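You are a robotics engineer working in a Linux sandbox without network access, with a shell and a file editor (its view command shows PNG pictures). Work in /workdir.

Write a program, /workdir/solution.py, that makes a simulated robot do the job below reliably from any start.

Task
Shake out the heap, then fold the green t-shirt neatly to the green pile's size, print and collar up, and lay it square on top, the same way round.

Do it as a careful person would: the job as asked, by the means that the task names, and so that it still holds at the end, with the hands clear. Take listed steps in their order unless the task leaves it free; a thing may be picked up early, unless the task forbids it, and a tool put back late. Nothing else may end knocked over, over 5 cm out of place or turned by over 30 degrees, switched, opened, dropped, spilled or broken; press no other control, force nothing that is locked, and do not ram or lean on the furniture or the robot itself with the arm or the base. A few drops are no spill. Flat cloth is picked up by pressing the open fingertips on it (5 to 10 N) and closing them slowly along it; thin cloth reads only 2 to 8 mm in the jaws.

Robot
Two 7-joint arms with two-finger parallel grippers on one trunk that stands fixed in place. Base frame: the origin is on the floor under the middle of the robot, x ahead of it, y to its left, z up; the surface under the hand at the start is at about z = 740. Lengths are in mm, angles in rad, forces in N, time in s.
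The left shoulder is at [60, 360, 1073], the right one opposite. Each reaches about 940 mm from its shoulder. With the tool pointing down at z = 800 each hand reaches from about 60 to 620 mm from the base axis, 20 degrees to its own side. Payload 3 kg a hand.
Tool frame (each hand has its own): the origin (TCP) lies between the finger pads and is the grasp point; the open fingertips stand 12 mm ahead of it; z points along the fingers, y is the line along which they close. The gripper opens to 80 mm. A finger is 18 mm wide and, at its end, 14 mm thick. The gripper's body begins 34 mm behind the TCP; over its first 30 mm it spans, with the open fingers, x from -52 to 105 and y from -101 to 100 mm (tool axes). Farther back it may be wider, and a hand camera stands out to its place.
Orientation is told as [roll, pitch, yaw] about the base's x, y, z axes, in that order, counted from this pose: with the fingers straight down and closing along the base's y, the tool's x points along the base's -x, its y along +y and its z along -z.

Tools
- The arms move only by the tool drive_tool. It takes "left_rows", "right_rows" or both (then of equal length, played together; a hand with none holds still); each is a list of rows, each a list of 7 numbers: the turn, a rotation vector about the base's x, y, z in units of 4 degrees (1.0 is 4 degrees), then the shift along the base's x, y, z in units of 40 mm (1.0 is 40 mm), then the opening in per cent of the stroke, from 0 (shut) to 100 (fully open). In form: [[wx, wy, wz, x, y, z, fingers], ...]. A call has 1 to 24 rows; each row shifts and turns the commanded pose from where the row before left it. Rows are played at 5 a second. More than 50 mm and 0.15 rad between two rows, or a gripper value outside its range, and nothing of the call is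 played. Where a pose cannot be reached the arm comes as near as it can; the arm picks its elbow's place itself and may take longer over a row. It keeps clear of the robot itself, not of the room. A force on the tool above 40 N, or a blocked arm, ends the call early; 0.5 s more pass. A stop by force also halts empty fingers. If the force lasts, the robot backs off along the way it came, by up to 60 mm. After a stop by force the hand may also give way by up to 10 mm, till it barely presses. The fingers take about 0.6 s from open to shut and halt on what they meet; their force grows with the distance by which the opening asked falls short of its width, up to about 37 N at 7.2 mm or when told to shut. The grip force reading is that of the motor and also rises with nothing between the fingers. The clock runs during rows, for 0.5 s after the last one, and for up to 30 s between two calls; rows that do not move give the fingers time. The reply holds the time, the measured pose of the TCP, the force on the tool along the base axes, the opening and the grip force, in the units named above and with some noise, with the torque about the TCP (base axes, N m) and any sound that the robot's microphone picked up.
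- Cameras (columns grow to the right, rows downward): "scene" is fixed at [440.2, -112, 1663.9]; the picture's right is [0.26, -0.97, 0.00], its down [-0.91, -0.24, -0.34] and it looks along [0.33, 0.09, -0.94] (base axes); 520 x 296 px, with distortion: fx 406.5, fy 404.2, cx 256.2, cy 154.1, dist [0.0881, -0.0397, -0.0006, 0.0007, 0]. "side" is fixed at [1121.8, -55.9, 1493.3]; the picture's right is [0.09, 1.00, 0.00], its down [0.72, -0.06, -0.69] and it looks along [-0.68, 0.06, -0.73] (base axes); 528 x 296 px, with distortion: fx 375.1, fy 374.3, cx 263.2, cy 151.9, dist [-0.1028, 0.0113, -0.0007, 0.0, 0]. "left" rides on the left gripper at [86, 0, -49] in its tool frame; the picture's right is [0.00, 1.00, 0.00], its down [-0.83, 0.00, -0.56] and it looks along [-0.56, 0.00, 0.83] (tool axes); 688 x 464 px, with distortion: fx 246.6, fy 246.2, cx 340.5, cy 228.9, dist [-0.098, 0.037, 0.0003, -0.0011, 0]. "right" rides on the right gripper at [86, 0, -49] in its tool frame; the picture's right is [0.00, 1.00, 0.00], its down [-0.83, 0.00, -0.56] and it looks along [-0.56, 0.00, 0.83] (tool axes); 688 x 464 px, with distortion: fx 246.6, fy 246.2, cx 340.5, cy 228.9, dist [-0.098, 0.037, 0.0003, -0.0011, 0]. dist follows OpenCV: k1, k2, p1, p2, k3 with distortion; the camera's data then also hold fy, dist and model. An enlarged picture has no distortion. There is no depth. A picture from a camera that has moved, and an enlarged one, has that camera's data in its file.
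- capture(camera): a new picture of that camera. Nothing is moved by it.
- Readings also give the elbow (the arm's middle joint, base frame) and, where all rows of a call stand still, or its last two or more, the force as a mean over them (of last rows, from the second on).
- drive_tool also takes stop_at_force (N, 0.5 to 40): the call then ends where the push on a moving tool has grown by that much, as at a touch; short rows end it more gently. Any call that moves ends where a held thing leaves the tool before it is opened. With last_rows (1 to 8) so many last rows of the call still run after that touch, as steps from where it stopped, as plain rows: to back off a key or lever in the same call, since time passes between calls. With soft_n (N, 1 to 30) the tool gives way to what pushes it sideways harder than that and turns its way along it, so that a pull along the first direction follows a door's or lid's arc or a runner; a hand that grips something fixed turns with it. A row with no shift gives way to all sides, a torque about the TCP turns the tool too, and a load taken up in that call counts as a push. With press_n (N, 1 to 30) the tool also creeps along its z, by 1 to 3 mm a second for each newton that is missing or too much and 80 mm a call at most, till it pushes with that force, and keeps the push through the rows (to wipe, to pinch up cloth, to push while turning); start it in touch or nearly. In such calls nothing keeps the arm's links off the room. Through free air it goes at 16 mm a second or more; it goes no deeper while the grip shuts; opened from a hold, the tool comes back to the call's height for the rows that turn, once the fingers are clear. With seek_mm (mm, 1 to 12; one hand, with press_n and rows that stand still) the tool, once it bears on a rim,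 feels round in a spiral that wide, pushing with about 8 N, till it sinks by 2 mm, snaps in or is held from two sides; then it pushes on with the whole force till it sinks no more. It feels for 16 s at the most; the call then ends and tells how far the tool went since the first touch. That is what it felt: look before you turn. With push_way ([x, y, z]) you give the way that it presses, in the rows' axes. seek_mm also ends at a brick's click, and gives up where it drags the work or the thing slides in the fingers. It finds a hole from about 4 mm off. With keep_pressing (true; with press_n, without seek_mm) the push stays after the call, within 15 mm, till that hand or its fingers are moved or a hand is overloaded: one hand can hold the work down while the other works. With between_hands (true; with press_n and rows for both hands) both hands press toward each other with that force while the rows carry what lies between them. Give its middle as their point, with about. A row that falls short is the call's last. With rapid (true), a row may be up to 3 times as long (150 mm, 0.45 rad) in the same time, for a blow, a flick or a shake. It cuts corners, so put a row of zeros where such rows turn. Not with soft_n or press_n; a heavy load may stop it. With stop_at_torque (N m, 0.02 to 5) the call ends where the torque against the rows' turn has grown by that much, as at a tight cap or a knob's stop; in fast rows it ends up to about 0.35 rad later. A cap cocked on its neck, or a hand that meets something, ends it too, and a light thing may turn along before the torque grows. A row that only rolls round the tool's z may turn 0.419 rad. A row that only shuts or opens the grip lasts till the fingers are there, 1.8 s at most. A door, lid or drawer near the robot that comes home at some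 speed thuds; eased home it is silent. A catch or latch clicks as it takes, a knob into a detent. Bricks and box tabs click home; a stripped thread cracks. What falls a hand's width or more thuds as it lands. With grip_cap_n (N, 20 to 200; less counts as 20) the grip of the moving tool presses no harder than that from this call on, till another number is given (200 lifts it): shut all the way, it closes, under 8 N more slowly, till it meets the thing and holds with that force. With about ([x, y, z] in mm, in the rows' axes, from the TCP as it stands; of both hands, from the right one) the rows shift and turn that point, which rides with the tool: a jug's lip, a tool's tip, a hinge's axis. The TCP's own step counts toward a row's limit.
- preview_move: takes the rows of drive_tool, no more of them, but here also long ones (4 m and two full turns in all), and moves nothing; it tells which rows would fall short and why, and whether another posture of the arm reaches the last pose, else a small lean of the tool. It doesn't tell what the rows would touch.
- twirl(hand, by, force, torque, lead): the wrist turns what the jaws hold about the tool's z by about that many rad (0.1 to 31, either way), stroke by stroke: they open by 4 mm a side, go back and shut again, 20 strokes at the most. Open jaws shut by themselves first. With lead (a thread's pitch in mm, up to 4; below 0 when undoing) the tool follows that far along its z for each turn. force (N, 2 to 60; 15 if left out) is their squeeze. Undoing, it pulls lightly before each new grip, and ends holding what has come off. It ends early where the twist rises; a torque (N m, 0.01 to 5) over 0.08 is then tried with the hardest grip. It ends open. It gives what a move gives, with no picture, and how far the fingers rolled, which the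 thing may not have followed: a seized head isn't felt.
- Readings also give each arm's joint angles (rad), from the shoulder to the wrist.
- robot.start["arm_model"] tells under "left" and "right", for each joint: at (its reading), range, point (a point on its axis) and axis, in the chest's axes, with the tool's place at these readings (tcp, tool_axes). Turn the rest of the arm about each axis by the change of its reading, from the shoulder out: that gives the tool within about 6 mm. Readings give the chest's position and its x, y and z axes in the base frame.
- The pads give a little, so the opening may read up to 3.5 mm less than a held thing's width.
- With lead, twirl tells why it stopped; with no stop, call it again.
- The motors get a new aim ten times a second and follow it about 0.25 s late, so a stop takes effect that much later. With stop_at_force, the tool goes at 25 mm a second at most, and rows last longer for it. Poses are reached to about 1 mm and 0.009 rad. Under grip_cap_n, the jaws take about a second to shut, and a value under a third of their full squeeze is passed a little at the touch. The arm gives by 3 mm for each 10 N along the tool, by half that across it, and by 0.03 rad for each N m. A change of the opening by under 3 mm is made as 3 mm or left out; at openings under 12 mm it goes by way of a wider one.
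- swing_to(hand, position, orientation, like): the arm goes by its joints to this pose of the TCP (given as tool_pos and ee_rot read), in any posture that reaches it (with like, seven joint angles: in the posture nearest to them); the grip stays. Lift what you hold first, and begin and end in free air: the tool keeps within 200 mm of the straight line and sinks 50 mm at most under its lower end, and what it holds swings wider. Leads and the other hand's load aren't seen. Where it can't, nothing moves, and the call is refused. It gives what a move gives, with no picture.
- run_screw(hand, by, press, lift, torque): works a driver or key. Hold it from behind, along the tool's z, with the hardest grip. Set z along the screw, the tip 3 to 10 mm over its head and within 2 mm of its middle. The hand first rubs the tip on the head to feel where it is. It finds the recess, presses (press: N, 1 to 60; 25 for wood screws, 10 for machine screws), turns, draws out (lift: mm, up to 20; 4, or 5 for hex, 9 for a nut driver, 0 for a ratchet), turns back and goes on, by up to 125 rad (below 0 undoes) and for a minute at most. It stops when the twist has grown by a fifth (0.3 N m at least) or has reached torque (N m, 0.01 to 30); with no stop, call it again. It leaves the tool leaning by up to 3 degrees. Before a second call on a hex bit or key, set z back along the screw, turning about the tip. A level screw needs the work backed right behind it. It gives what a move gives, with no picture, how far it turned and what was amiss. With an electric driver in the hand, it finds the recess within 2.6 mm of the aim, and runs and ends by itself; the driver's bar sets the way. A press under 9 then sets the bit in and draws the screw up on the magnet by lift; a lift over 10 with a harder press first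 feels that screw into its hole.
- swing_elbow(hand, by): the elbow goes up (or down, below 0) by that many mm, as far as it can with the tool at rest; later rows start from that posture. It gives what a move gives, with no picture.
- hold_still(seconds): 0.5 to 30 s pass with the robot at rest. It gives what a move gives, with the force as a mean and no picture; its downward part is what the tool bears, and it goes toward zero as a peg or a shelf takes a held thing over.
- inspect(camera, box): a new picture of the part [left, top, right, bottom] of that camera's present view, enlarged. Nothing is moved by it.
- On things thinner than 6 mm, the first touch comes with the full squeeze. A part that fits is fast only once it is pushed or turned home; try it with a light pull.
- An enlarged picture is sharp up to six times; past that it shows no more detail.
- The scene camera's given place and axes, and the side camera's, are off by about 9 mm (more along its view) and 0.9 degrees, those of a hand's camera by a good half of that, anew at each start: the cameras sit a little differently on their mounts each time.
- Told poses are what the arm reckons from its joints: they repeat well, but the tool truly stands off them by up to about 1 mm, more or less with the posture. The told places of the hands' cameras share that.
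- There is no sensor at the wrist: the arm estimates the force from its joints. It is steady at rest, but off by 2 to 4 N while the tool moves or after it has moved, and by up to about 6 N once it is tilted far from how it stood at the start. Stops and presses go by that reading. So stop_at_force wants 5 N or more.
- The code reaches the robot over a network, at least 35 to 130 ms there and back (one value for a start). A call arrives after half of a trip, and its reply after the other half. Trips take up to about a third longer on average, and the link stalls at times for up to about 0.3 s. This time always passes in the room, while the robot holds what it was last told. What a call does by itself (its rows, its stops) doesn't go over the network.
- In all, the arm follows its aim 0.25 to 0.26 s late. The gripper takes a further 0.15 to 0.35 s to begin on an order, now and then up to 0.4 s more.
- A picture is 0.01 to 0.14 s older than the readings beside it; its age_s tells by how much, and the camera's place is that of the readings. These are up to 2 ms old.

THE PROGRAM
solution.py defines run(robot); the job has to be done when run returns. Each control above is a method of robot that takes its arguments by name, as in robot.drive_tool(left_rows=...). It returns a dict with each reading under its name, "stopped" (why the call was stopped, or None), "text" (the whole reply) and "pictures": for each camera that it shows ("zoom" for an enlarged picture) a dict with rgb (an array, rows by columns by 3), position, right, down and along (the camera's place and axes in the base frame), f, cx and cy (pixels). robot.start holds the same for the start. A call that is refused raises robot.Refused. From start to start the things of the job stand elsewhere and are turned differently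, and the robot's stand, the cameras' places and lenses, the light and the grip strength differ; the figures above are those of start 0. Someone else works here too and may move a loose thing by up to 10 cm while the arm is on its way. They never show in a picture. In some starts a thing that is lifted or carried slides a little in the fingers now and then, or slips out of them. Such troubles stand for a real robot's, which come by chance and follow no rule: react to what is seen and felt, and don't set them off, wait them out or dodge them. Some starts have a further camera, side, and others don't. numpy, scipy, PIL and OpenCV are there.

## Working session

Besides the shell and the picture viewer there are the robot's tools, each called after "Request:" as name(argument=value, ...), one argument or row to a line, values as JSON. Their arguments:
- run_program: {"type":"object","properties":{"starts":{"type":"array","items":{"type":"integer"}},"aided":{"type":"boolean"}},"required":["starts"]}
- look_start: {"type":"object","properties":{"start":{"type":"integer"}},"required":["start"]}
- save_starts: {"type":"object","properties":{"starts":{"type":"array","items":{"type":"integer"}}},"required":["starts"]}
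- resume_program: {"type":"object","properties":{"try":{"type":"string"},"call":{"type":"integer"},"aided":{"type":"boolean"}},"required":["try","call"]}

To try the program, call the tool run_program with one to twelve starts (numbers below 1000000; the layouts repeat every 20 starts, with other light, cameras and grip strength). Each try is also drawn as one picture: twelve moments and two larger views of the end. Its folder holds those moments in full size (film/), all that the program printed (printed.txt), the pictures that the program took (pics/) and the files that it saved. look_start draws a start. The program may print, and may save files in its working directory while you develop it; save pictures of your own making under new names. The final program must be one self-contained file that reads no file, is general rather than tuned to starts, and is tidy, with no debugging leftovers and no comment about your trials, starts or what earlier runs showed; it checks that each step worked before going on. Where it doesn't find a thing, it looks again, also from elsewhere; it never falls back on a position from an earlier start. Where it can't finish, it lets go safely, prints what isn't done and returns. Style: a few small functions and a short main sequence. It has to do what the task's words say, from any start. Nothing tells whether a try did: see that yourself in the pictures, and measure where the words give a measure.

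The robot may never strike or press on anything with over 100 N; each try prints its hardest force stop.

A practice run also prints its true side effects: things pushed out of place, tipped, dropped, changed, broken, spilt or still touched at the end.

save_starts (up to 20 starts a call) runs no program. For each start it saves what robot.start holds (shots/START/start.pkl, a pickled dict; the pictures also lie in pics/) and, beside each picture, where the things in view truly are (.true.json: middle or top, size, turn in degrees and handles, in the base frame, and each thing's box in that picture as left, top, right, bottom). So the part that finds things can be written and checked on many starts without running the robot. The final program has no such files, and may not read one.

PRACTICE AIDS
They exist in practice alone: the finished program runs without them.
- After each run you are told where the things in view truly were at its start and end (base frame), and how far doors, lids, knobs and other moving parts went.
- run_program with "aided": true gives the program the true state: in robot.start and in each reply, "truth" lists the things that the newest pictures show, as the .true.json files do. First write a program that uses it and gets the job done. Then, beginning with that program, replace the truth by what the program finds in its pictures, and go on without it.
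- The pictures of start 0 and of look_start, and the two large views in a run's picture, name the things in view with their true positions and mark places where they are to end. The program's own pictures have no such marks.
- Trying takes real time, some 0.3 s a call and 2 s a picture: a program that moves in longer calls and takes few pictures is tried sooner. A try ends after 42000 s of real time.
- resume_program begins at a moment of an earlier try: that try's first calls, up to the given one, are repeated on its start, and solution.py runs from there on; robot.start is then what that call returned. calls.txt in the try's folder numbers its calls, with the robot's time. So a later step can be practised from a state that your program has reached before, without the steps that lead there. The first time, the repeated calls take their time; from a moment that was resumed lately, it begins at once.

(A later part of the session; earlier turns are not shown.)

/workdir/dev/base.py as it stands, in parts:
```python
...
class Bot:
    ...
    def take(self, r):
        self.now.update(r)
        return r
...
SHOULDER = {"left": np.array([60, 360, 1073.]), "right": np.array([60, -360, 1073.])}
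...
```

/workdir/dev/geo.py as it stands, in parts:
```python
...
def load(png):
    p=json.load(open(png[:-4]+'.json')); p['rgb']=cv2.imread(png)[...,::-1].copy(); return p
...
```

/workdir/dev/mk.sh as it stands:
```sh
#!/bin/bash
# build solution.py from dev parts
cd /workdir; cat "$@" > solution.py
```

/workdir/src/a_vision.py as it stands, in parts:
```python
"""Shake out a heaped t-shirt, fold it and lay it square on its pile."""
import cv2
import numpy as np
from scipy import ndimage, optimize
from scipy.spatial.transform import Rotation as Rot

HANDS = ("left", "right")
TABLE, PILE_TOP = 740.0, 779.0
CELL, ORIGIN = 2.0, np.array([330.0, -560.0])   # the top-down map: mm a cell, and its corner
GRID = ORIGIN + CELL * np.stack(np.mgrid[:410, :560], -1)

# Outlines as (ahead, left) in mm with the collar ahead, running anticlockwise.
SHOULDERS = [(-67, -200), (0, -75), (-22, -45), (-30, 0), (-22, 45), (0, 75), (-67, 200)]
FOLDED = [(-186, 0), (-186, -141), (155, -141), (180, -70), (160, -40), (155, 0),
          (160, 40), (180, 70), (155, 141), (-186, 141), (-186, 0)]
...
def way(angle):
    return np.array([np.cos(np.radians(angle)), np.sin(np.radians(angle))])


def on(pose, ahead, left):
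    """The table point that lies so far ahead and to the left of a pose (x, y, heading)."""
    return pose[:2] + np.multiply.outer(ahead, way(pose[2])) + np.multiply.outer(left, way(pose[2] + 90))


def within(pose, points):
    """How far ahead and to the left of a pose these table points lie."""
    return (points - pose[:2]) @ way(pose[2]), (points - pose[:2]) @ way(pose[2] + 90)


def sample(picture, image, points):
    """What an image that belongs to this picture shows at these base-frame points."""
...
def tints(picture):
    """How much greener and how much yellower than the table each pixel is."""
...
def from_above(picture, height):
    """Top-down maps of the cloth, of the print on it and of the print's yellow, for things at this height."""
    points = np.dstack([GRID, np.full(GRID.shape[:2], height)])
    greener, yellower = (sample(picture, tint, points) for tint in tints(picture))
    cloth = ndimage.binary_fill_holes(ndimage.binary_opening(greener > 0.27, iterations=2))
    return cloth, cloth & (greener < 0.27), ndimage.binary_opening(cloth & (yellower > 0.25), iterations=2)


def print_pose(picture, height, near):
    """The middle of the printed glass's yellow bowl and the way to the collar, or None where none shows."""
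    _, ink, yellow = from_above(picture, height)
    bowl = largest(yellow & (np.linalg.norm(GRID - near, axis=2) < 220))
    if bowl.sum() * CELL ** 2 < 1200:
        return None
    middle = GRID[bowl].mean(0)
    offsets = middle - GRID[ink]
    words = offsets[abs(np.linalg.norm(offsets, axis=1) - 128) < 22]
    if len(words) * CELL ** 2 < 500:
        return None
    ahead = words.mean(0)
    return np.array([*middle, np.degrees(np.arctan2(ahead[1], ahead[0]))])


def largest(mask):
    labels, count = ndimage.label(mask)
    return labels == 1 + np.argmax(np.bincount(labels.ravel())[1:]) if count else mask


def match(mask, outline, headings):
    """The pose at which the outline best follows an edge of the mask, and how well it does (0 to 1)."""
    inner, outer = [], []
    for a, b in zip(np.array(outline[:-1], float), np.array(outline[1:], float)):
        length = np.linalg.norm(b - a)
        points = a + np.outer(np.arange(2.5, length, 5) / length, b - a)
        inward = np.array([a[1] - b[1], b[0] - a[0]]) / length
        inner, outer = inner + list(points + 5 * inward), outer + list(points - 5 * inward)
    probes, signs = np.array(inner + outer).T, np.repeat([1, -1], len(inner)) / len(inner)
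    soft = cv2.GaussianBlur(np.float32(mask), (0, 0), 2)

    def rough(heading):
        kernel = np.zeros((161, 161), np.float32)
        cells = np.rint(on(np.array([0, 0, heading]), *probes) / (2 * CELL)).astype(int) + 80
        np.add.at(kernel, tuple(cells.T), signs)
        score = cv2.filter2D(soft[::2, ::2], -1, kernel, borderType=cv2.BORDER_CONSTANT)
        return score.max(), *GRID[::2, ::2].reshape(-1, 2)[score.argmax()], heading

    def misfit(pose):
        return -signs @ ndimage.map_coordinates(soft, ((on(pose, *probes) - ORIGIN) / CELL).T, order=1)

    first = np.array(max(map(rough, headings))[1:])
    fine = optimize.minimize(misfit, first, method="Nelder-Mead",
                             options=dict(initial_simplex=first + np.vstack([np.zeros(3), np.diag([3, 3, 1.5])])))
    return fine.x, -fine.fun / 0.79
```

View /workdir/dev/v.png

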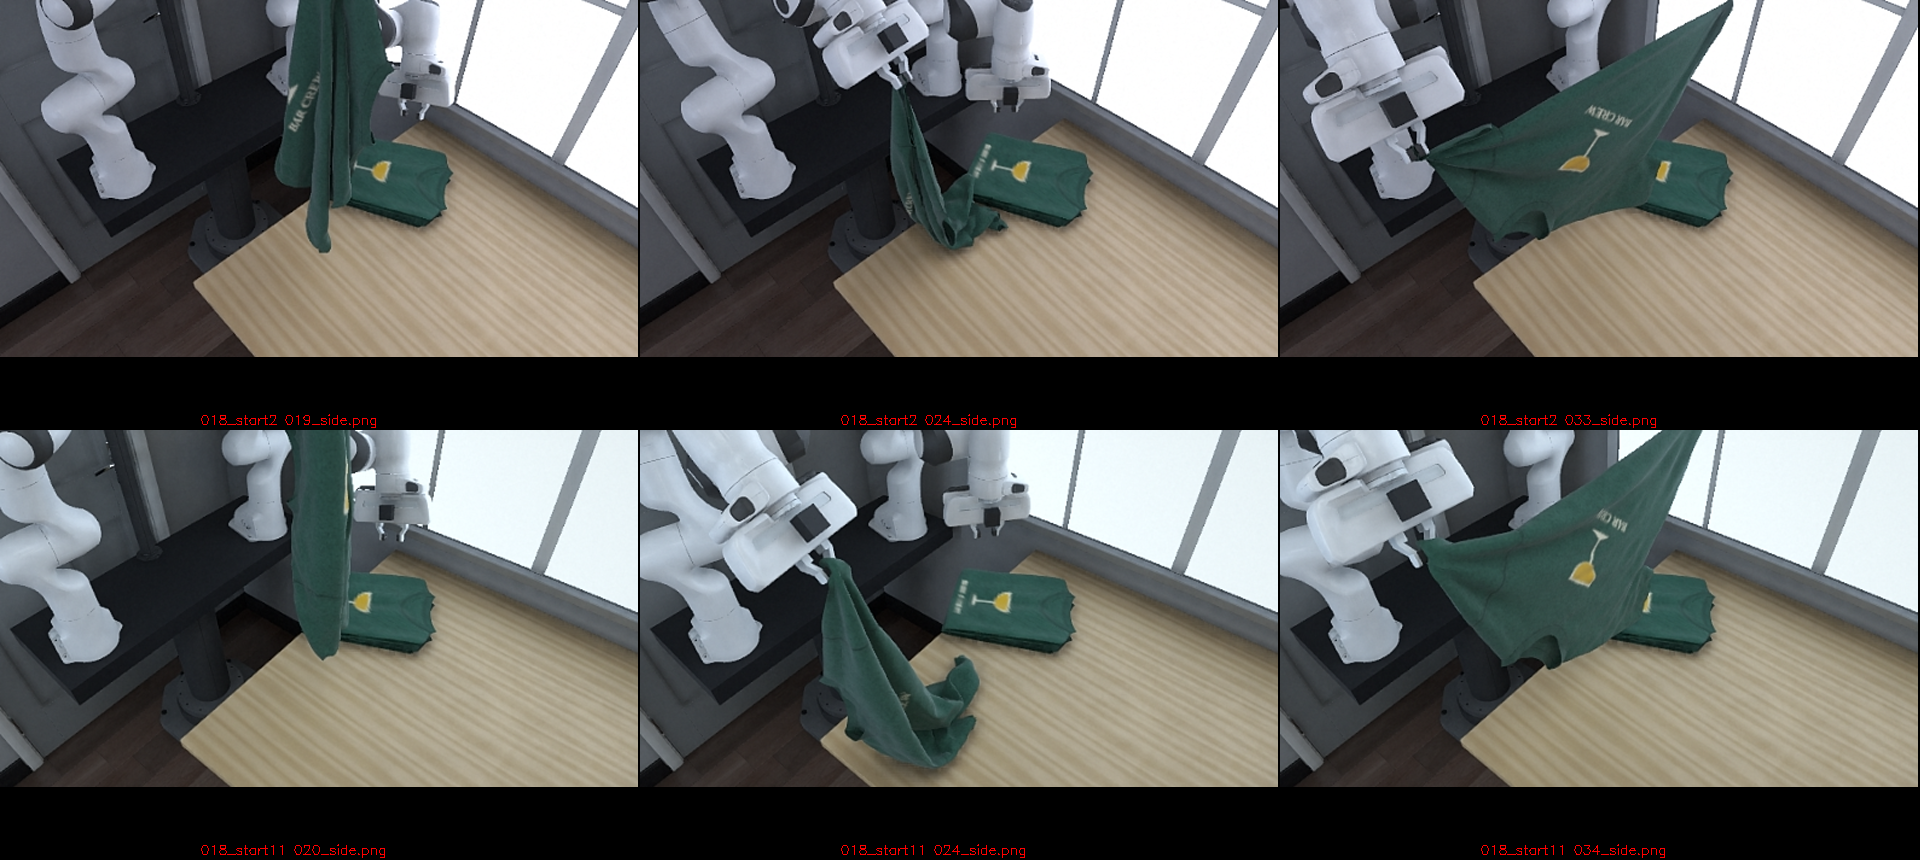

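```bash
cd /workdir; python3 - <<'E'
s=open('src/a_vision.py').read()
s=s.replace("return np.array([*middle, np.degrees(np.arctan2(ahead[1], ahead[0]))])","return np.array([*middle, bearing(ahead) + 2.5])   # the words' ink lies a little to one side")
s=s.replace('''def on(pose''','''def bearing(vector):
    return np.degrees(np.arctan2(vector[1], vector[0]))


def on(pose''')
a=s.index('FOLDED = '); b=s.index('\n\n\n# -----')
s=s[:a].rstrip()+s[b:]
open('src/a_vision.py','w').write(s)
E
cat > src/b_motion.py <<'E'


# ---------------------------------------------------------------- moving

class Trouble(Exception):
    """A step did not work out."""


def tool(turn=0.0, lean=0.0, toward=0.0):
    """Fingers down and closing along the heading turn + 90, then leaning toward a heading (degrees)."""
    return Rot.from_euler("ZYZ", [toward, -lean, turn - toward], degrees=True) * Rot.from_euler("y", np.pi)


def at(point, height):
    return np.array([point[0], point[1], height], float)


class Arms:
    """The robot with its latest readings, moved along waypoints of (place, orientation, opening)."""

    def __init__(self, robot):
        self.robot, self.now = robot, dict(robot.start)
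        self.opening = {hand: self.width(hand) * (self.width(hand) > 15) for hand in HANDS}

    def place(self, hand):
        return np.array(self.now[hand + "_tool_pos"], float)

    def width(self, hand):
        return self.now[hand + "_width"]

    def state(self, hand):
        return self.place(hand), Rot.from_euler("xyz", self.now[hand + "_ee_rot"]) * tool(), self.opening[hand]

    def picture(self, hand):
        self.now.update(self.robot.capture(camera=hand))
        return self.now["pictures"][hand]

    def move(self, routes, speed=350, rest=0, **options):
        """Play one list of waypoints a hand, together. What a waypoint leaves out or gives as None stays."""
        keys = {hand: [self.state(hand)] for hand in routes}
        for hand, route in routes.items():
            for waypoint in route:
                keys[hand].append([old if new is None else new for old, new in zip_longest(keys[hand][-1], waypoint)])
        lengths = np.max([[max(np.linalg.norm(b[0] - a[0]), 330 * (b[1] * a[1].inv()).magnitude(), 0.001)
                           for a, b in zip(key, key[1:])] for key in keys.values()], 0)
        marks = np.r_[0, np.cumsum(lengths)]
        steps = np.ones(int(np.ceil(marks[-1] / (speed / 5))))
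        if speed > 150 and len(steps) > 2:
            steps = np.r_[0.5, steps[1:], 0.5]
        times = np.r_[0, np.cumsum(steps) / steps.sum(), [1] * rest].clip(0, 1) * marks[-1]
        rows = {}
        for hand, key in keys.items():
            places, turns, openings = zip(*key)
            turns = Slerp(marks, Rot.concatenate(turns))(times)
            rows[hand] = np.column_stack([
                (turns[1:] * turns[:-1].inv()).as_rotvec(degrees=True) / 4,
                np.diff([np.interp(times, marks, axis) for axis in np.transpose(places)]).T / 40,
                np.minimum(100, np.take(openings, np.searchsorted(marks, times[1:])) / 0.8)])
            self.opening[hand] = openings[-1]
        if max(np.linalg.norm(row.reshape(2, 3) / [[2.13], [1.245]], axis=1).max()
               for part in rows.values() for row in part[:, :6]) > 1:
            options["rapid"] = True
        for first in range(0, len(times) - 1, 24):
            self.now.update(self.robot.drive_tool(
                **{hand + "_rows": part[first:first + 24].tolist() for hand, part in rows.items()}, **options))
            if self.now["stopped"]:
                raise Trouble(self.now["stopped"])

    def rise(self, hands, by, **options):
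        self.move({hand: [(self.place(hand) + [0, 0, by],)] for hand in hands}, **options)


def within_reach(hand, point, turn):
    """An orientation near this turn with level fingertips that leans no more than the reach asks for."""
    def stretch(orientation):
        fingers = orientation.apply([0, 0, 1])
        flange = point - 213 * fingers - SHOULDER[hand]
        return np.hypot(flange @ fingers, np.linalg.norm(np.cross(flange, fingers)) - 88)

    choices = [tool(turn + off, lean, turn + off) for off in (0, 10, -10, 20, -20, 30, -30)
               for lean in (0, 5, -5, 10, -10, 15, -15, 20, -20, -25, -30)]
    return min(choices, key=lambda orientation: max(stretch(orientation), 705))


def press(arms, hands, force, **options):
    """Creep down until each hand bears on what lies under it."""
    for _ in range(3):
        arms.move({hand: [()] for hand in hands}, rest=2, press_n=force, **options)
        if min(arms.now[hand + "_contact_force"][2] for hand in hands) > 0.65 * force:
            return


def pinch(arms, spots):
    """Press open fingers on cloth and shut them. Spots: hand -> (point on the surface, turn, opening)."""
    arms.move({hand: [(point + [0, 0, 110], within_reach(hand, point + [0, 0, 15], turn), opening),
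                      (point + [0, 0, 40],)] for hand, (point, turn, opening) in spots.items()})
    arms.move({hand: [(spot[0] + [0, 0, 15],)] for hand, spot in spots.items()}, speed=120)
    press(arms, spots, 7)
    arms.move({hand: [(None, None, 0)] for hand in spots}, press_n=7)
    check_hold(arms, spots)


def check_hold(arms, hands):
    for hand in hands:
        if arms.width(hand) < 1:
            raise Trouble(f"the {hand} hand holds no cloth")


def let_go(arms, hands=HANDS, opening=40):
    arms.move({hand: [(None, None, opening)] for hand in hands})
    arms.move({hand: [(arms.place(hand) + [-20, 0, 90],)] for hand in hands}, speed=300)


def look(arms, hand, y):
    """A picture of the table from high above this y, with the other hand out of the way."""
    sides = {"left": max(y + 380, 220), "right": min(y - 380, -220), hand: y}
    arms.move({each: [(at((590, sides[each]), 1220), tool(0, -5), 80)] for each in HANDS}, speed=450)
    return arms.picture(hand)


def carry(arms, pose, half, path, turn=-90, **options):
    """Move both hands, half to each side of a pose's middle line, along (ahead, height, lean) waypoints."""
    arms.move({hand: [(at(on(pose, ahead, side * half), height), tool(pose[2] + turn, lean, 0))
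                      for ahead, height, lean in path] for hand, side in zip(HANDS, (1, -1))}, **options)
    check_hold(arms, HANDS)
E
sed -i 's/^import cv2$/from itertools import zip_longest\n\nimport cv2/; s/import Rotation as Rot/import Rotation as Rot, Slerp/' src/a_vision.py
sed -i 's/^TABLE, PILE_TOP = 740.0, 779.0/SHOULDER = {"left": np.array([60, 360, 1073]), "right": np.array([60, -360, 1073])}\nTABLE, PILE_TOP = 740.0, 777.0/' src/a_vision.py
cat > dev/hooks.py <<'E'


# ---- dev hooks
import time, os, re
T0 = time.time()
def start_no(): return int(re.search(r"start(\d+)", os.getcwd()).group(1))
_move = Arms.move
def _checked(self, routes, speed=350, rest=0, **options):
    _move(self, routes, speed, rest, **options)
    for h, r in routes.items():
        ps = [w[0] for w in r if len(w) and w[0] is not None]
        if ps and "press_n" not in options and np.linalg.norm(self.place(h) - ps[-1]) > 10:
            print("  MISS", h, np.round(self.place(h) - ps[-1]), np.round(ps[-1]))
Arms.move = _checked
def note(arms, tag, *cams):
    for c in cams:
        try: arms.now.update(arms.robot.capture(camera=c))
        except Exception as e: pass
    n = arms.now
    print(tag, "t=%.1f" % n["time"], "wall=%.0f" % (time.time() - T0), *[f"{h[0]}:{np.round(n[h+'_tool_pos']).astype(int)} w={n[h+'_width']}" for h in HANDS], "el", round(n["left_elbow"][1]), flush=True)
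    if cams:
        for t in n.get("truth", []):
            if t["name"] == "green t-shirt":
                print("   T", *[np.array(c, int) for c in t["own_corners"]], "neck", np.array(t["neck"], int), "open", t["lies_open"], "top", t["top_z"])
E
cat > dev/t4.py <<'E'
import sys; sys.path[:0]=['/workdir/src','/workdir/dev']
exec(open('/workdir/src/a_vision.py').read())
from geo import load
import glob
def paint(p,z,polys=(),pts=()):
    rgb=np.uint8(sample(p,p['rgb'],np.dstack([GRID,np.full(GRID.shape[:2],z)]))).copy()
    c,ink,y=from_above(p,z)
    rgb[c^ndimage.binary_erosion(c)]=(0,0,255); rgb[y^ndimage.binary_erosion(y)]=(255,0,255)
    for pose,o in polys:
        q=(on(pose,*np.array(o,float).T)-ORIGIN)/CELL
        cv2.polylines(rgb,[np.int32(np.rint(q[:,::-1]))],False,(255,0,0),1)
    for q in pts: cv2.circle(rgb,tuple(np.int32((np.array(q[:2])-ORIGIN)/CELL)[::-1].tolist()),3,(255,255,0),1)
    return rgb[::-1,::-1]
def sheet(ims,n=3):
    while len(ims)%n: ims.append(np.zeros_like(ims[0]))
    cv2.imwrite('/workdir/dev/v.png',np.vstack([np.hstack(ims[i:i+n]) for i in range(0,len(ims),n)])[...,::-1])
def last(run,cam,k=-1):
    return load(sorted(glob.glob(f'/workdir/runs/{run}/pics/*_{cam}.png'))[k])
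if __name__=='__main__':
    ims=[]
    for r in ('018_start2','018_start11'):
        p=last(r,'right'); c,ink,y=from_above(p,TABLE+3)
        for O in (SHOULDERS,[(-40,-150)]+SHOULDERS[1:-1]+[(-40,150)]):
            pose,q=match(c,O,range(180,280,4)); print(r,np.round(pose),q); ims.append(paint(p,TABLE+3,[(pose,O)]))
    sheet(ims,2)
E
python3 dev/t4.py
```

```text
018_start2 [ 709. -392.  246.] 0.5962323073337392
018_start2 [ 568. -306.  227.] 0.5721859363364953
018_start11 [ 631. -288.  226.] 0.8285209590540202
018_start11 [ 631. -287.  225.] 0.796936217754062
```

View /workdir/dev/v.png

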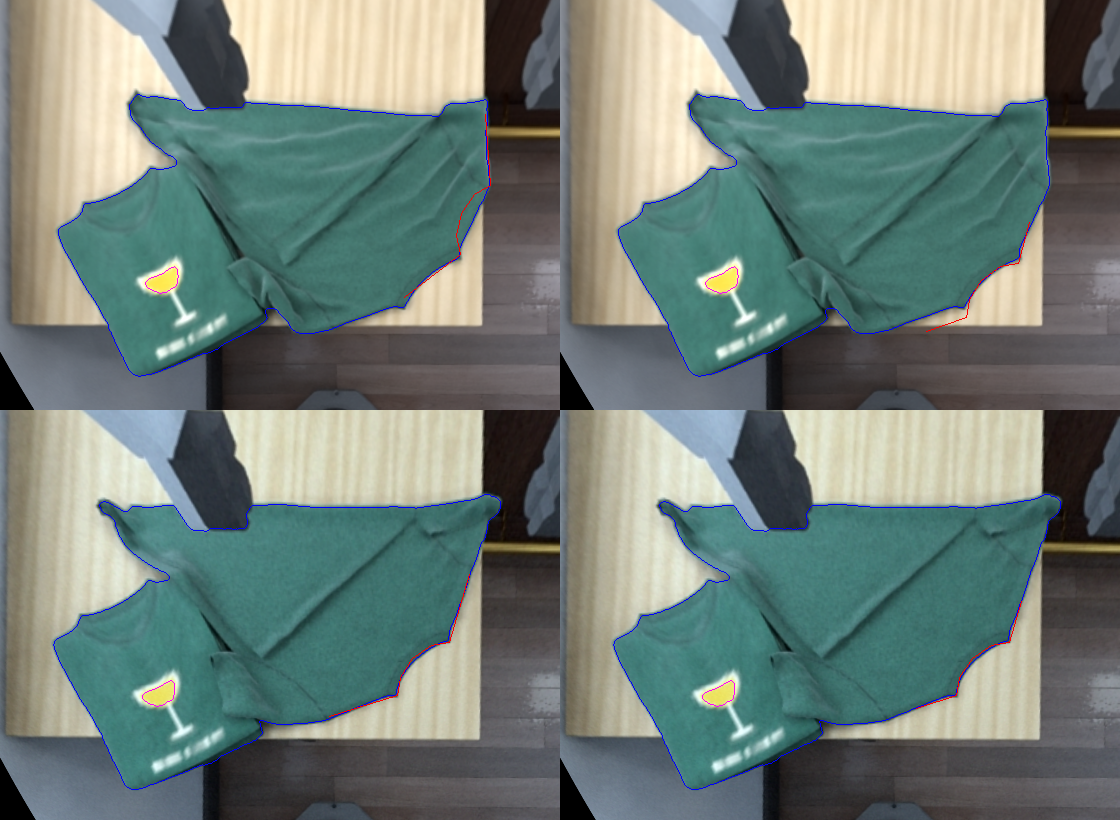

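```bash
cd /workdir; python3 - <<'E'
s=open('src/a_vision.py').read()
a=s.index('def match(')
s=s[:a]+'''def outline(mask):
    """The edge of a mask's largest patch as table points 1 mm apart, running anticlockwise."""
    cells = max(cv2.findContours(np.uint8(mask), cv2.RETR_EXTERNAL, cv2.CHAIN_APPROX_NONE)[0], key=len)[:, 0]
    points = ndimage.gaussian_filter1d(ORIGIN + CELL * cells[:, ::-1], 1.5, axis=0, mode="wrap")
    run = np.r_[0, np.cumsum(np.linalg.norm(np.diff(points, axis=0), axis=1))]
    return np.column_stack([np.interp(np.arange(run[-1]), run, axis) for axis in points.T])


def shirt_outline(picture, pile, height=TABLE + 3):
    """The outline of the cloth that lies beside the pile."""
    ahead, left = within(pile, picture["position"][:2] + (GRID - picture["position"][:2])
                         * (picture["position"][2] - PILE_TOP) / (picture["position"][2] - height))
    near_pile = (abs(ahead) < 200) & (abs(left) < 160)
    ahead, left = within(pile, GRID)
    cloth = from_above(picture, height)[0] & ~near_pile & ((abs(ahead) > 200) | (abs(left) > 160))
    cloth = largest(ndimage.binary_opening(cloth, iterations=3))
    if cloth.sum() * CELL ** 2 < 10000:
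        raise Trouble("the t-shirt is not in sight")
    return outline(cloth)


def collar_points(edge):
    """Where along an outline the collar's right and left points are, with the neck's notch between them."""
    hull = np.sort(cv2.convexHull(np.float32(edge), returnPoints=False)[:, 0])
    for right, left in zip(hull, np.r_[hull[1:], hull[0] + len(edge)]):
        span = edge.take(range(right, left + 1), 0, mode="wrap")
        chord = span[-1] - span[0]
        along, depth = within(np.r_[span[0], bearing(chord)], span)
        if 115 < along[-1] < 175 and 12 < depth.max() < 50 and 0.25 < along[depth.argmax()] / along[-1] < 0.75:
            yield right, left
'''
a=s.index('# Outlines as'); b=s.index('\n\n\n# -----')
s=s[:a].rstrip()+'\n\n\nclass Trouble(Exception):\n    """A step did not work out."""'+s[b:]
open('src/a_vision.py','w').write(s)
s=open('src/b_motion.py').read()
s=s.replace('class Trouble(Exception):\n    """A step did not work out."""\n\n\n','')
open('src/b_motion.py','w').write(s)
E
cat > dev/t5.py <<'E'
from t4 import *
ims=[]
for r,pile in (('018_start2',(600,225,28)),('018_start11',(601,227,28))):
    p=last(r,'right'); pile=np.array(pile,float); q=print_pose(last(r,'left'),777,pile[:2]); print(q, on(q,38,0))
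    e=shirt_outline(p,pile); pts=[]
    x,y=e.T; print('area',(x*np.roll(y,-1)-y*np.roll(x,-1)).sum()/2)
    for a,b in collar_points(e):
        pts+=[e[k%len(e)] for k in (a-140,a,b,b+140)]; print(np.round(pts))
    ims.append(paint(p,743,[(np.zeros(3),e)],pts))
sheet(ims,2)
E
cd dev; python3 t5.py
```

```text
[575.3984375  208.94140625  41.04736452] [604.05678275 233.89534878]
area 208807.42230950302
[[ 496. -118.]
 [ 538. -250.]
 [ 632. -356.]
 [ 759. -412.]]
[573.98850575 209.8697318   29.29659879] [607.12824197 228.46429775]
area 198094.1338873447
[[ 532. -102.]
 [ 582. -232.]
 [ 690. -336.]
 [ 822. -382.]]
```

View /workdir/dev/v.png

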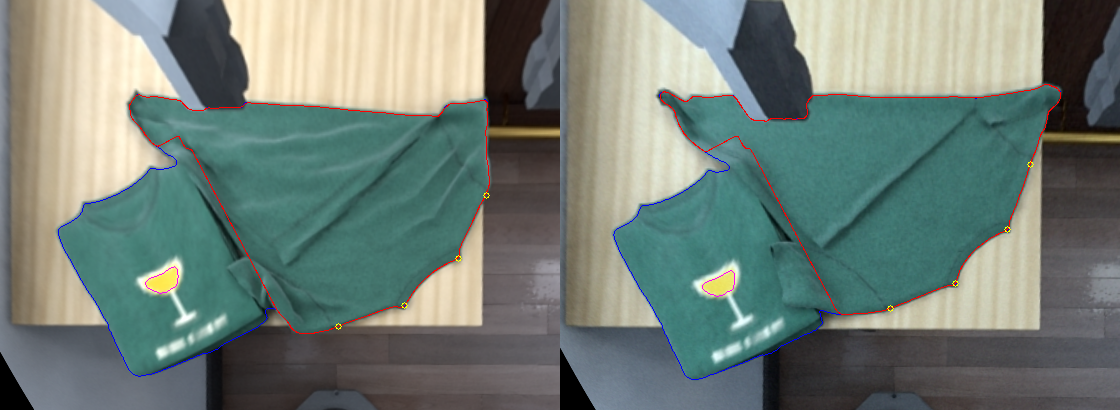

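```bash
cd /workdir; python3 - <<'E'
s=open('src/a_vision.py').read()
a=s.index('    offsets = middle - GRID[ink]'); b=s.index('def largest')
s=s[:a]+'''    marks = GRID[ink]

    def words(heading):
        ahead, left = within(np.r_[middle, heading], marks)
        return marks[(abs(ahead + 120) < 16) & (abs(left) < 95)]

    found = max(map(words, range(0, 360, 2)), key=len)
    if len(found) * CELL ** 2 < 500:
        return None
    return np.r_[middle, bearing(middle - found.mean(0)) + 2.5]   # the words' ink lies a little to one side


'''+s[b:]
open('src/a_vision.py','w').write(s)
E
cd dev; python3 t5.py | grep -v '^ \|^\[\['; cd ..; sed -n 33,46p runs/018_start11/calls.txt | cut -c1-150;  sed -n 34,42p runs/018_start2/calls.txt | cut -c1-150; head -3 runs/019_start11/printed.txt; cat runs/019_start11/printed.txt | cut -c1-170
```

```text
[575.3984375  208.94140625  28.41387881] [608.82070427 227.02322263]
area 208807.42230950302
[573.98850575 209.8697318   29.29659879] [607.12824197 228.46429775]
area 198094.1338873447
33 50.4 s drive_tool
34 50.5 s capture
35 50.6 s capture
36 50.6 s capture
37 50.7 s capture
34 46.2 s capture
35 46.3 s capture
36 46.4 s capture
37 46.5 s capture
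shut t=61.0 wall=514 l:[ 542 -100  755] w=4.2 F=[1.1, 1.0, 6.6] r:[ 824 -357  755] w=5.2 F=[1.0, 0.4, 7.1] el 159
hang t=65.7 wall=584 l:[ 588   32 1451] w=4.0 F=[-0.9, -0.5, 0.9] r:[ 722 -336 1450] w=4.8 F=[-0.8, 0.6, -2.2] el 256
   T [613  42 830] [ 755 -344  843] [ 706 -395 1308] [ 611   80 1295] neck [ 624 -169 1433] open 0.11 top 1454.0
shut t=61.0 wall=514 l:[ 542 -100  755] w=4.2 F=[1.1, 1.0, 6.6] r:[ 824 -357  755] w=5.2 F=[1.0, 0.4, 7.1] el 159
hang t=65.7 wall=584 l:[ 588   32 1451] w=4.0 F=[-0.9, -0.5, 0.9] r:[ 722 -336 1450] w=4.8 F=[-0.8, 0.6, -2.2] el 256
   T [613  42 830] [ 755 -344  843] [ 706 -395 1308] [ 611   80 1295] neck [ 624 -169 1433] open 0.11 top 1454.0
shaken t=70.1 wall=633 l:[ 588   30 1420] w=4.0 F=[-1.2, -2.1, 1.0] r:[ 721 -335 1420] w=4.8 F=[0.3, -0.9, -0.1] el 272
   T [620  44 798] [ 782 -333  813] [ 702 -390 1278] [ 597   84 1263] neck [ 624 -168 1400] open 0.11 top 1423.0
far t=72.8 wall=669 l:[ 785  102 1345] w=4.0 F=[1.0, -0.2, 2.0] r:[ 919 -264 1346] w=4.8 F=[0.1, 0.3, -1.3] el 278
   T [786  89 742] [ 977 -264  751] [ 919 -317 1213] [ 801  151 1187] neck [ 830  -97 1320] open 0.11 top 1353.0
rev t=76.2 wall=715 l:[ 484   -7 1015] w=4.0 F=[-0.5, 0.1, 0.6] r:[ 618 -374 1015] w=4.4 F=[0.8, 0.7, -1.3] el 291
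   T [783  88 742] [ 982 -288  750] [ 612 -422  860] [510  53 863] neck [ 516 -206  996] open 0.55 top 1017.0
fin t=79.3 wall=757 l:[760  94 766] w=4.0 F=[-1.8, -2.1, 2.3] r:[ 893 -272  766] w=4.8 F=[-1.4, 0.5, 1.6] el 218
   T [787  92 741] [ 991 -285  750] [ 791 -356  758] [617  91 783] neck [ 809 -103  782] open 0.44 top 797.0
   q l [0.529, 0.967, -0.185, 1.496, 0.089, 0.447, -0.853] el [332.1, 218.0, 1186.1] r [0.038, 1.251, 0.113, 0.976, -0.236, 0.552, 1.454] el [384.8, -337.9, 1094.1]
look t=83.8 wall=806 l:[ 541  200 1230] w=79.6 F=[-1.6, -0.4, 0.0] r:[ 541 -201 1230] w=80.0 F=[2.1, -1.2, -0.1] el 335
   T [787  92 742] [ 991 -285  750] [ 790 -357  758] [618  91 782] neck [ 826 -103  755] open 0.44 top 801.0
```

```bash
cd /workdir; cat > src/c_steps.py <<'E'


# ---------------------------------------------------------------- the job

ASIDE = np.array([740.0, 325.0, 0.0])     # the pile's pose while the t-shirt is spread out beside it
AT_HAND = np.array([595.0, 225.0, 28.0])  # its pose where both hands reach all over it
FLAT = np.array([0.0, -115.0, 0.0])       # the line along which the t-shirt is spread out
HALVED = np.array([735.0, -145.0, 20.0])  # the pose in which it is laid down doubled


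def find_pile(arms, near, top=PILE_TOP):
    for y in (near[1], near[1] - 130):
        glass = print_pose(look(arms, "left", min(y, 320)), top, near[:2])
        if glass is not None:
            return np.r_[on(glass, 38, 0), glass[2]]
    raise Trouble("the pile is not in sight")


def slide_pile(arms, start, goal, top=PILE_TOP):
    """Press on the pile with both hands and slide it from one pose to another."""
    def hands(poses, height):
        return {hand: [(at(on(pose, *spot), height), tool(pose[2] + turn, lean, pose[2] + 30), 30) for pose in poses]
                for hand, spot, turn, lean in (("left", (-10, 60), -60, 10), ("right", (-140, -105), 30, 18))}

    arms.move(hands([start], top + 110), speed=400)
    arms.move(hands([start], top + 20), speed=200)
    press(arms, HANDS, 15, push_way=[0, 0, -1])
    height = np.mean([arms.place(hand)[2] for hand in HANDS])
    note(arms, "pressed")  # DEV
    arms.move(hands(np.linspace(start, goal, 7)[1:], height), speed=100, press_n=15, push_way=[0, 0, -1])
    note(arms, "slid")  # DEV
    arms.rise(HANDS, 90)
E
cat > dev/q1.py <<'E'

def run(robot):
    arms = Arms(robot)
    home = find_pile(arms, ASIDE); print("home", np.round(home, 1), [(t["centre"], t["yaw"] + 90) for t in arms.now["truth"] if "folded" in t["name"]])
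    slide_pile(arms, home, ASIDE)
    pile = find_pile(arms, ASIDE); print("aside", np.round(pile, 1), [(t["centre"], t["yaw"] + 90) for t in arms.now["truth"] if "folded" in t["name"]])
    look(arms, "right", -200); note(arms, "heap", "left", "right")
E
dev/mk.sh src/a_vision.py src/b_motion.py src/c_steps.py dev/hooks.py dev/q1.py; python3 -c "import solution"
```

```text
(no output)
```

Request:
run_program(
  starts=[0,4,5,11],
  aided=true,
)

```text
start 0: the program ran to its end; ended at 15 s after 14 calls; force stops 0; side effects: staff pile was pushed out of place; picture: runs/022_start0/film.png
truly, at the start (base frame, mm): green t-shirt middle [698.0, -232.0, 784.0], its own corners (two of the hem, then the upper outer ends) [[792.0, -225.0, 743.0], [688.0, -251.0, 742.0], [779.0, -107.0, 752.0], [767.0, -292.0, 741.0]], the middle of its top edge [589.0, -201.0, 744.0], 12% lying open; folded green t-shirt middle [836.0, 265.0, 769.0], turned -83.0 degrees; folded green t-shirt middle [841.0, 264.0, 749.0], turned -86.0 degrees
truly, at the end (base frame, mm): green t-shirt middle [698.0, -232.0, 784.0], its own corners (two of the hem, then the upper outer ends) [[792.0, -225.0, 743.0], [688.0, -251.0, 742.0], [779.0, -107.0, 752.0], [767.0, -292.0, 741.0]], the middle of its top edge [589.0, -201.0, 744.0], 12% lying open
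home [829.6 270.4   8.2] []
pressed t=8.0 wall=8 l:[812 329 792] w=30.2 r:[707 147 789] w=30.2 el 351
slid t=10.0 wall=12 l:[734 382 792] w=29.4 r:[605 218 789] w=29.4 el 382
  MISS left [ -4.   2. -10.] [734. 382. 882.]
  MISS right [ -6.   1. -12.] [605. 218. 879.]
aside [ 7.445e+02  3.200e+02 -1.000e-01] []
heap t=14.5 wall=18 l:[ 590  221 1220] w=79.9 r:[ 589 -199 1220] w=79.9 el 339
   T [ 792 -225  743] [ 688 -251  742] [ 779 -107  752] [ 767 -292  741] neck [ 589 -201  744] open 0.12 top 884.0

start 4: the program ran to its end; ended at 14 s after 13 calls; force stops 0; side effects: staff pile was pushed out of place; picture: runs/022_start4/film.png
truly, at the start (base frame, mm): green t-shirt middle [682.0, -188.0, 784.0], its own corners (two of the hem, then the upper outer ends) [[588.0, -195.0, 743.0], [692.0, -169.0, 742.0], [601.0, -313.0, 752.0], [613.0, -128.0, 741.0]], the middle of its top edge [791.0, -219.0, 744.0], 12% lying open; folded green t-shirt middle [788.0, 292.0, 769.0], turned -103.0 degrees; folded green t-shirt middle [789.0, 286.0, 749.0], turned -105.0 degrees
truly, at the end (base frame, mm): green t-shirt middle [682.0, -188.0, 784.0], its own corners (two of the hem, then the upper outer ends) [[588.0, -195.0, 743.0], [692.0, -169.0, 742.0], [601.0, -313.0, 752.0], [613.0, -128.0, 741.0]], the middle of its top edge [791.0, -219.0, 744.0], 12% lying open
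home [792.5 288.9 -11.6] []
pressed t=7.1 wall=7 l:[795 349 792] w=29.8 r:[635 214 789] w=30.3 el 357
slid t=8.5 wall=10 l:[734 383 792] w=28.4 r:[604 221 789] w=29.8 el 359
  MISS left [-4.  3. -9.] [734. 383. 882.]
  MISS right [ -3.  -0. -10.] [604. 221. 879.]
aside [741.8 323.1  -0.8] []
heap t=13.6 wall=17 l:[ 591  220 1220] w=80.1 r:[ 590 -200 1220] w=79.7 el 338
   T [ 588 -195  743] [ 692 -169  742] [ 601 -313  752] [ 613 -128  741] neck [ 791 -219  744] open 0.12 top 884.0

start 5: the program ran to its end; ended at 15 s after 13 calls; force stops 0; side effects: staff pile was pushed out of place; picture: runs/022_start5/film.png
truly, at the start (base frame, mm): green t-shirt middle [698.0, -233.0, 784.0], its own corners (two of the hem, then the upper outer ends) [[792.0, -225.0, 743.0], [688.0, -251.0, 742.0], [779.0, -108.0, 752.0], [767.0, -292.0, 741.0]], the middle of its top edge [589.0, -201.0, 744.0], 12% lying open; folded green t-shirt middle [841.0, 276.0, 769.0], turned -107.0 degrees; folded green t-shirt middle [841.0, 276.0, 749.0], turned -109.0 degrees
truly, at the end (base frame, mm): green t-shirt middle [698.0, -233.0, 784.0], its own corners (two of the hem, then the upper outer ends) [[792.0, -225.0, 743.0], [688.0, -251.0, 742.0], [779.0, -108.0, 752.0], [767.0, -292.0, 741.0]], the middle of its top edge [589.0, -201.0, 744.0], 12% lying open
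home [838.3 269.8 -16.8] []
pressed t=7.0 wall=6 l:[847 330 792] w=29.7 r:[674 210 789] w=30.0 el 370
slid t=9.2 wall=11 l:[735 382 792] w=28.4 r:[603 221 789] w=30.0 el 380
  MISS left [ -7.   2. -11.] [735. 382. 882.]
  MISS right [ -4.  -1. -10.] [603. 221. 879.]
aside [ 7.413e+02  3.238e+02 -6.000e-01] []
heap t=14.5 wall=18 l:[ 590  221 1220] w=79.5 r:[ 591 -200 1220] w=79.9 el 339
   T [ 792 -225  743] [ 688 -251  742] [ 779 -108  752] [ 767 -292  741] neck [ 589 -201  744] open 0.12 top 884.0

start 11: the program ran to its end; ended at 15 s after 14 calls; force stops 0; side effects: staff pile was pushed out of place; picture: runs/022_start11/film.png
truly, at the start (base frame, mm): green t-shirt middle [682.0, -187.0, 784.0], its own corners (two of the hem, then the upper outer ends) [[588.0, -195.0, 743.0], [692.0, -169.0, 742.0], [601.0, -313.0, 752.0], [613.0, -128.0, 741.0]], the middle of its top edge [791.0, -219.0, 744.0], 12% lying open; folded green t-shirt middle [781.0, 270.0, 769.0], turned -109.0 degrees; folded green t-shirt middle [780.0, 271.0, 749.0], turned -112.0 degrees
truly, at the end (base frame, mm): green t-shirt middle [682.0, -187.0, 784.0], its own corners (two of the hem, then the upper outer ends) [[588.0, -195.0, 743.0], [692.0, -169.0, 742.0], [601.0, -313.0, 752.0], [613.0, -128.0, 741.0]], the middle of its top edge [791.0, -219.0, 744.0], 12% lying open
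home [786.9 269.6 -18.2] []
pressed t=7.9 wall=9 l:[796 329 792] w=30.8 r:[621 214 789] w=29.8 el 366
slid t=9.7 wall=13 l:[735 382 792] w=29.2 r:[602 221 789] w=30.0 el 369
  MISS left [ -6.   3. -10.] [735. 382. 882.]
  MISS right [ -2.  -2. -10.] [602. 221. 879.]
aside [742.3 321.6  -0.8] []
heap t=14.9 wall=20 l:[ 590  222 1220] w=80.0 r:[ 589 -200 1220] w=80.0 el 339
   T [ 588 -195  743] [ 692 -169  742] [ 601 -313  752] [ 613 -128  741] neck [ 791 -219  744] open 0.12 top 884.0
```

```bash
cd /workdir/dev; cat > t5.py <<'E'
from t4 import *
ims=[]
for r,tip in (('022_start0',(779,-107)),('022_start4',(601,-313)),('022_start11',(601,-313))):
  for cam in ('right','left'):
    p=last(r,cam); pile=np.array([740,325,0.])
    e=shirt_outline(p,pile,755); d=np.linalg.norm(e-e.mean(0),axis=1); k=d.argmax(); print(r,cam,np.round(e[k]),round(d[k]),tip)
    ims.append(paint(p,755,[(np.zeros(3),e)],[e[k],tip,e.mean(0)]))
sheet(ims[::2]+ims[1::2],3)
E
python3 t5.py
```

```text
022_start0 right [748. -93.] 138 (779, -107)
022_start0 left [ 804. -396.] 177 (779, -107)
022_start4 right [ 618. -329.] 148 (601, -313)
022_start4 left [ 598. -114.] 155 (601, -313)
022_start11 right [ 836. -148.] 150 (601, -313)
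022_start11 left [ 604. -116.] 156 (601, -313)
```

View /workdir/dev/v.png

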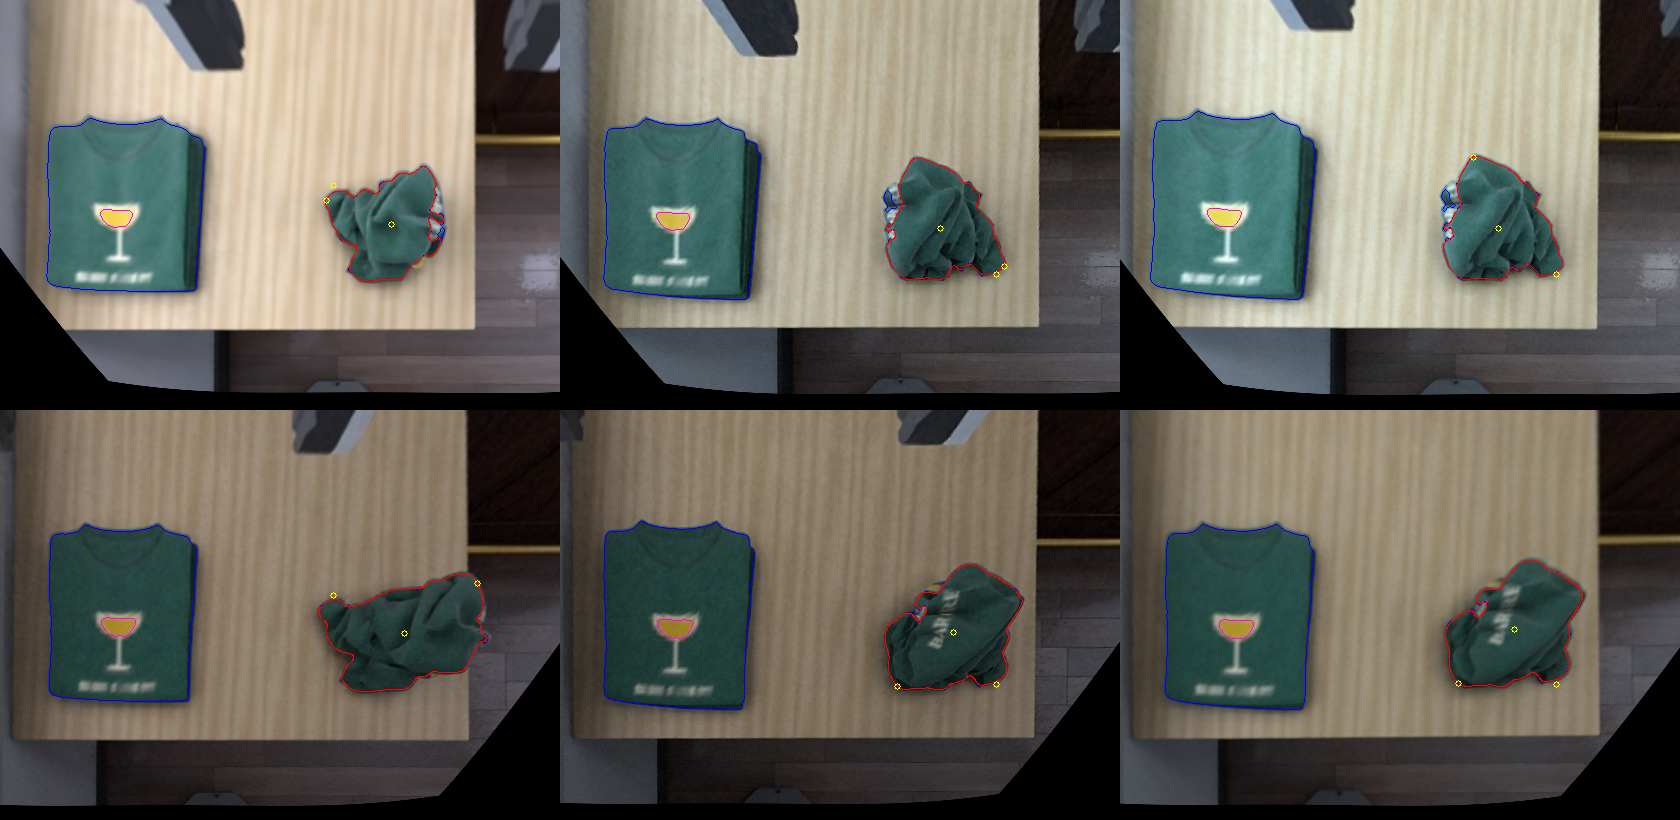

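```bash
cd /workdir; python3 - <<'E'
s=open('src/a_vision.py').read()
a=s.index('def shirt_outline'); b=s.index('def collar_points')
s=s[:a]+'''def shirt_outline(pictures, pile, height=TABLE + 3):
    """The outline of the cloth beside the pile, as far as all the pictures agree on it."""
    def off_pile(points):
        ahead, left = within(pile, points)
        return (abs(ahead) > 200) | (abs(left) > 160)

    cloth = off_pile(GRID)
    for picture in pictures:
        eye = picture["position"]
        cloth &= from_above(picture, height)[0]
        cloth &= off_pile(eye[:2] + (GRID - eye[:2]) * (eye[2] - PILE_TOP) / (eye[2] - height))
    cloth = largest(ndimage.binary_opening(cloth, iterations=3))
    if cloth.sum() * CELL ** 2 < 10000:
        raise Trouble("the t-shirt is not in sight")
    return outline(cloth)


def lowest_hanging(picture, hand):
    """The height of the lower end of the cloth that hangs from a hand."""
    height, aside = np.mgrid[TABLE + 10:1150:CELL, -250:250:CELL]
    plane = np.dstack([on(np.r_[hand[:2], bearing(hand - picture["position"])], 0, aside), height])
    cloth = largest(ndimage.binary_opening(sample(picture, tints(picture)[0], plane) > 0.27, iterations=2))
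    if not cloth.any():
        raise Trouble("the t-shirt does not hang from the hand")
    return height[cloth].min()


'''+s[b:]
open('src/a_vision.py','w').write(s)
E
cat >> src/c_steps.py <<'E'


def pinch_tip(arms, hand, tip, inward):
    turn = (inward + 90) % 180 - 90 if hand == "right" else inward % 180 - 180
    pinch(arms, {hand: (at(tip + 17 * way(inward), TABLE), turn, 60)})


def spread(arms, pile):
    """Lift the heap by a tip, take the corner that then hangs lowest too, and draw it out over the table."""
    edge = shirt_outline([look(arms, "right", -200), arms.picture("left")], pile, TABLE + 12)
    middle = edge.mean(0)
    tip = edge[np.linalg.norm(edge - middle, axis=1).argmax()]
    note(arms, f"tip {np.round(tip)}")  # DEV
    pinch_tip(arms, "right", tip, bearing(middle - tip))
    arms.move({"right": [(at(middle, 1050),), (at((620, -80), 1620), tool(-20, 60, 25))],
               "left": [(), (at((620, 250), 960), tool(-80, 35, -60))]}, rest=1)
    check_hold(arms, ["right"])
    ends = [lowest_hanging(arms.picture("left"), arms.place("right"))]
    arms.rise(["right"], 0)
    ends.append(lowest_hanging(arms.picture("left"), arms.place("right")))
    length = 1620 - np.mean(ends)
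    note(arms, f"hang {ends}", "side")  # DEV
    arms.move({"right": [(at((650, 40), TABLE + length), tool(-20, 55, 30)),
                         (at((650, -390), TABLE + length - 260), tool(-80, 35, 0))],
               "left": [(at((560, 280), 1050), tool(-60)), (at((560, 110), 1050), tool(-40))]}, speed=280)
    edge = shirt_outline([arms.picture("left")], pile, TABLE + 8)
    tip = edge[edge[:, 1].argmax()]
    around = edge[np.linalg.norm(edge - tip, axis=1) < 60].mean(0)
    note(arms, f"laid {np.round(tip)} {bearing(around - tip):.0f}", "side")  # DEV
    pinch_tip(arms, "left", tip, bearing(around - tip))
    arms.rise(["left"], 150)
    half = (length - 35) / 2
    line = np.array([0, 350 - half, 0])
    carry(arms, line, half, [(600, 1320, 25)], speed=300)
    note(arms, "diag", "side")  # DEV
    carry(arms, line, half, [(480, 1250, 10), (490, 1170, 10), (800, 900, 20), (925, 830, 32)], speed=250)
    let_go(arms)


def take_shoulders(arms, pile):
    """Pinch both shoulders of the t-shirt that lies on its front; returns half their distance."""
    picture = look(arms, "right", -200)
    note(arms, "spread", "side")  # DEV
    edge = shirt_outline([picture], pile)
    if print_pose(picture, TABLE, edge.mean(0)) is None:
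        for first, second in collar_points(edge):
            left, right = edge.take([first - 140, second + 140], 0, mode="wrap")
            turn = bearing(right - left)
            print(np.round([left, right]), turn)  # DEV
            pinch(arms, {hand: (at(point + 8 * way(turn + 90), TABLE), turn, 40)
                         for hand, point in zip(HANDS, (left, right))})
            return np.linalg.norm(right - left) / 2
    raise Trouble("the shoulders do not lie open")


def shake_out(arms, half):
    """Shake the t-shirt by its shoulders and draw it onto the table, print up and collar ahead."""
    arms.rise(HANDS, 200)
    carry(arms, FLAT, half, [(520, 1450, 25)])
    carry(arms, FLAT, half, [(520, 1380, 25), (520, 1470, 25)] * 2, speed=500)
    note(arms, "shaken", "side")  # DEV
    carry(arms, FLAT, half, [(390, 1400, 10), (390, 1150, 5), (720, 900, 15), (885, 805, 28)], speed=250)
    note(arms, "flat", "side")  # DEV
    let_go(arms)
E
cat > dev/q2.py <<'E'

def run(robot):
    arms = Arms(robot)
    try:
        home = find_pile(arms, ASIDE)
        slide_pile(arms, home, ASIDE)
        pile = find_pile(arms, ASIDE)
        spread(arms, pile)
        shake_out(arms, take_shoulders(arms, pile))
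        p = look(arms, "right", -115); note(arms, "end", "left", "side", "scene")
        print(print_pose(p, TABLE + 3, np.array([740, -115])))
    except Trouble as e:
        print("TROUBLE", e); note(arms, "end", "left", "right", "side")
E
dev/mk.sh src/a_vision.py src/b_motion.py src/c_steps.py dev/hooks.py dev/q2.py; cd dev; cat > t5.py <<'E'
from t4 import *
for r,tip in (('022_start0',(779,-107)),('022_start4',(601,-313)),('022_start11',(601,-313)),('022_start5',(779,-107))):
    pile=np.array([740,325,0.])
    e=shirt_outline([last(r,'right'),last(r,'left')],pile,752); d=np.linalg.norm(e-e.mean(0),axis=1); k=d.argmax(); 
    far=np.linalg.norm(e-e[k],axis=1)>80
    print(r,np.round(e[k]),round(d[k]),tip,'next',round(d[far].max()),np.round(e[far][d[far].argmax()]))
print(lowest_hanging(last('018_start11','left',-4),np.array([618,-62,1617.])),866,lowest_hanging(last('018_start2','left',-4),np.array([618,-62,1617.])),828)
E
python3 t5.py
```

```text
022_start0 [751. -93.] 139 (779, -107) next 131 [ 801. -304.]
022_start4 [ 620. -330.] 141 (601, -313) next 124 [ 810. -221.]
022_start11 [ 620. -327.] 139 (601, -313) next 125 [ 604. -118.]
022_start5 [755. -99.] 136 (779, -107) next 126 [ 793. -306.]
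960.0 866 860.0 828
```

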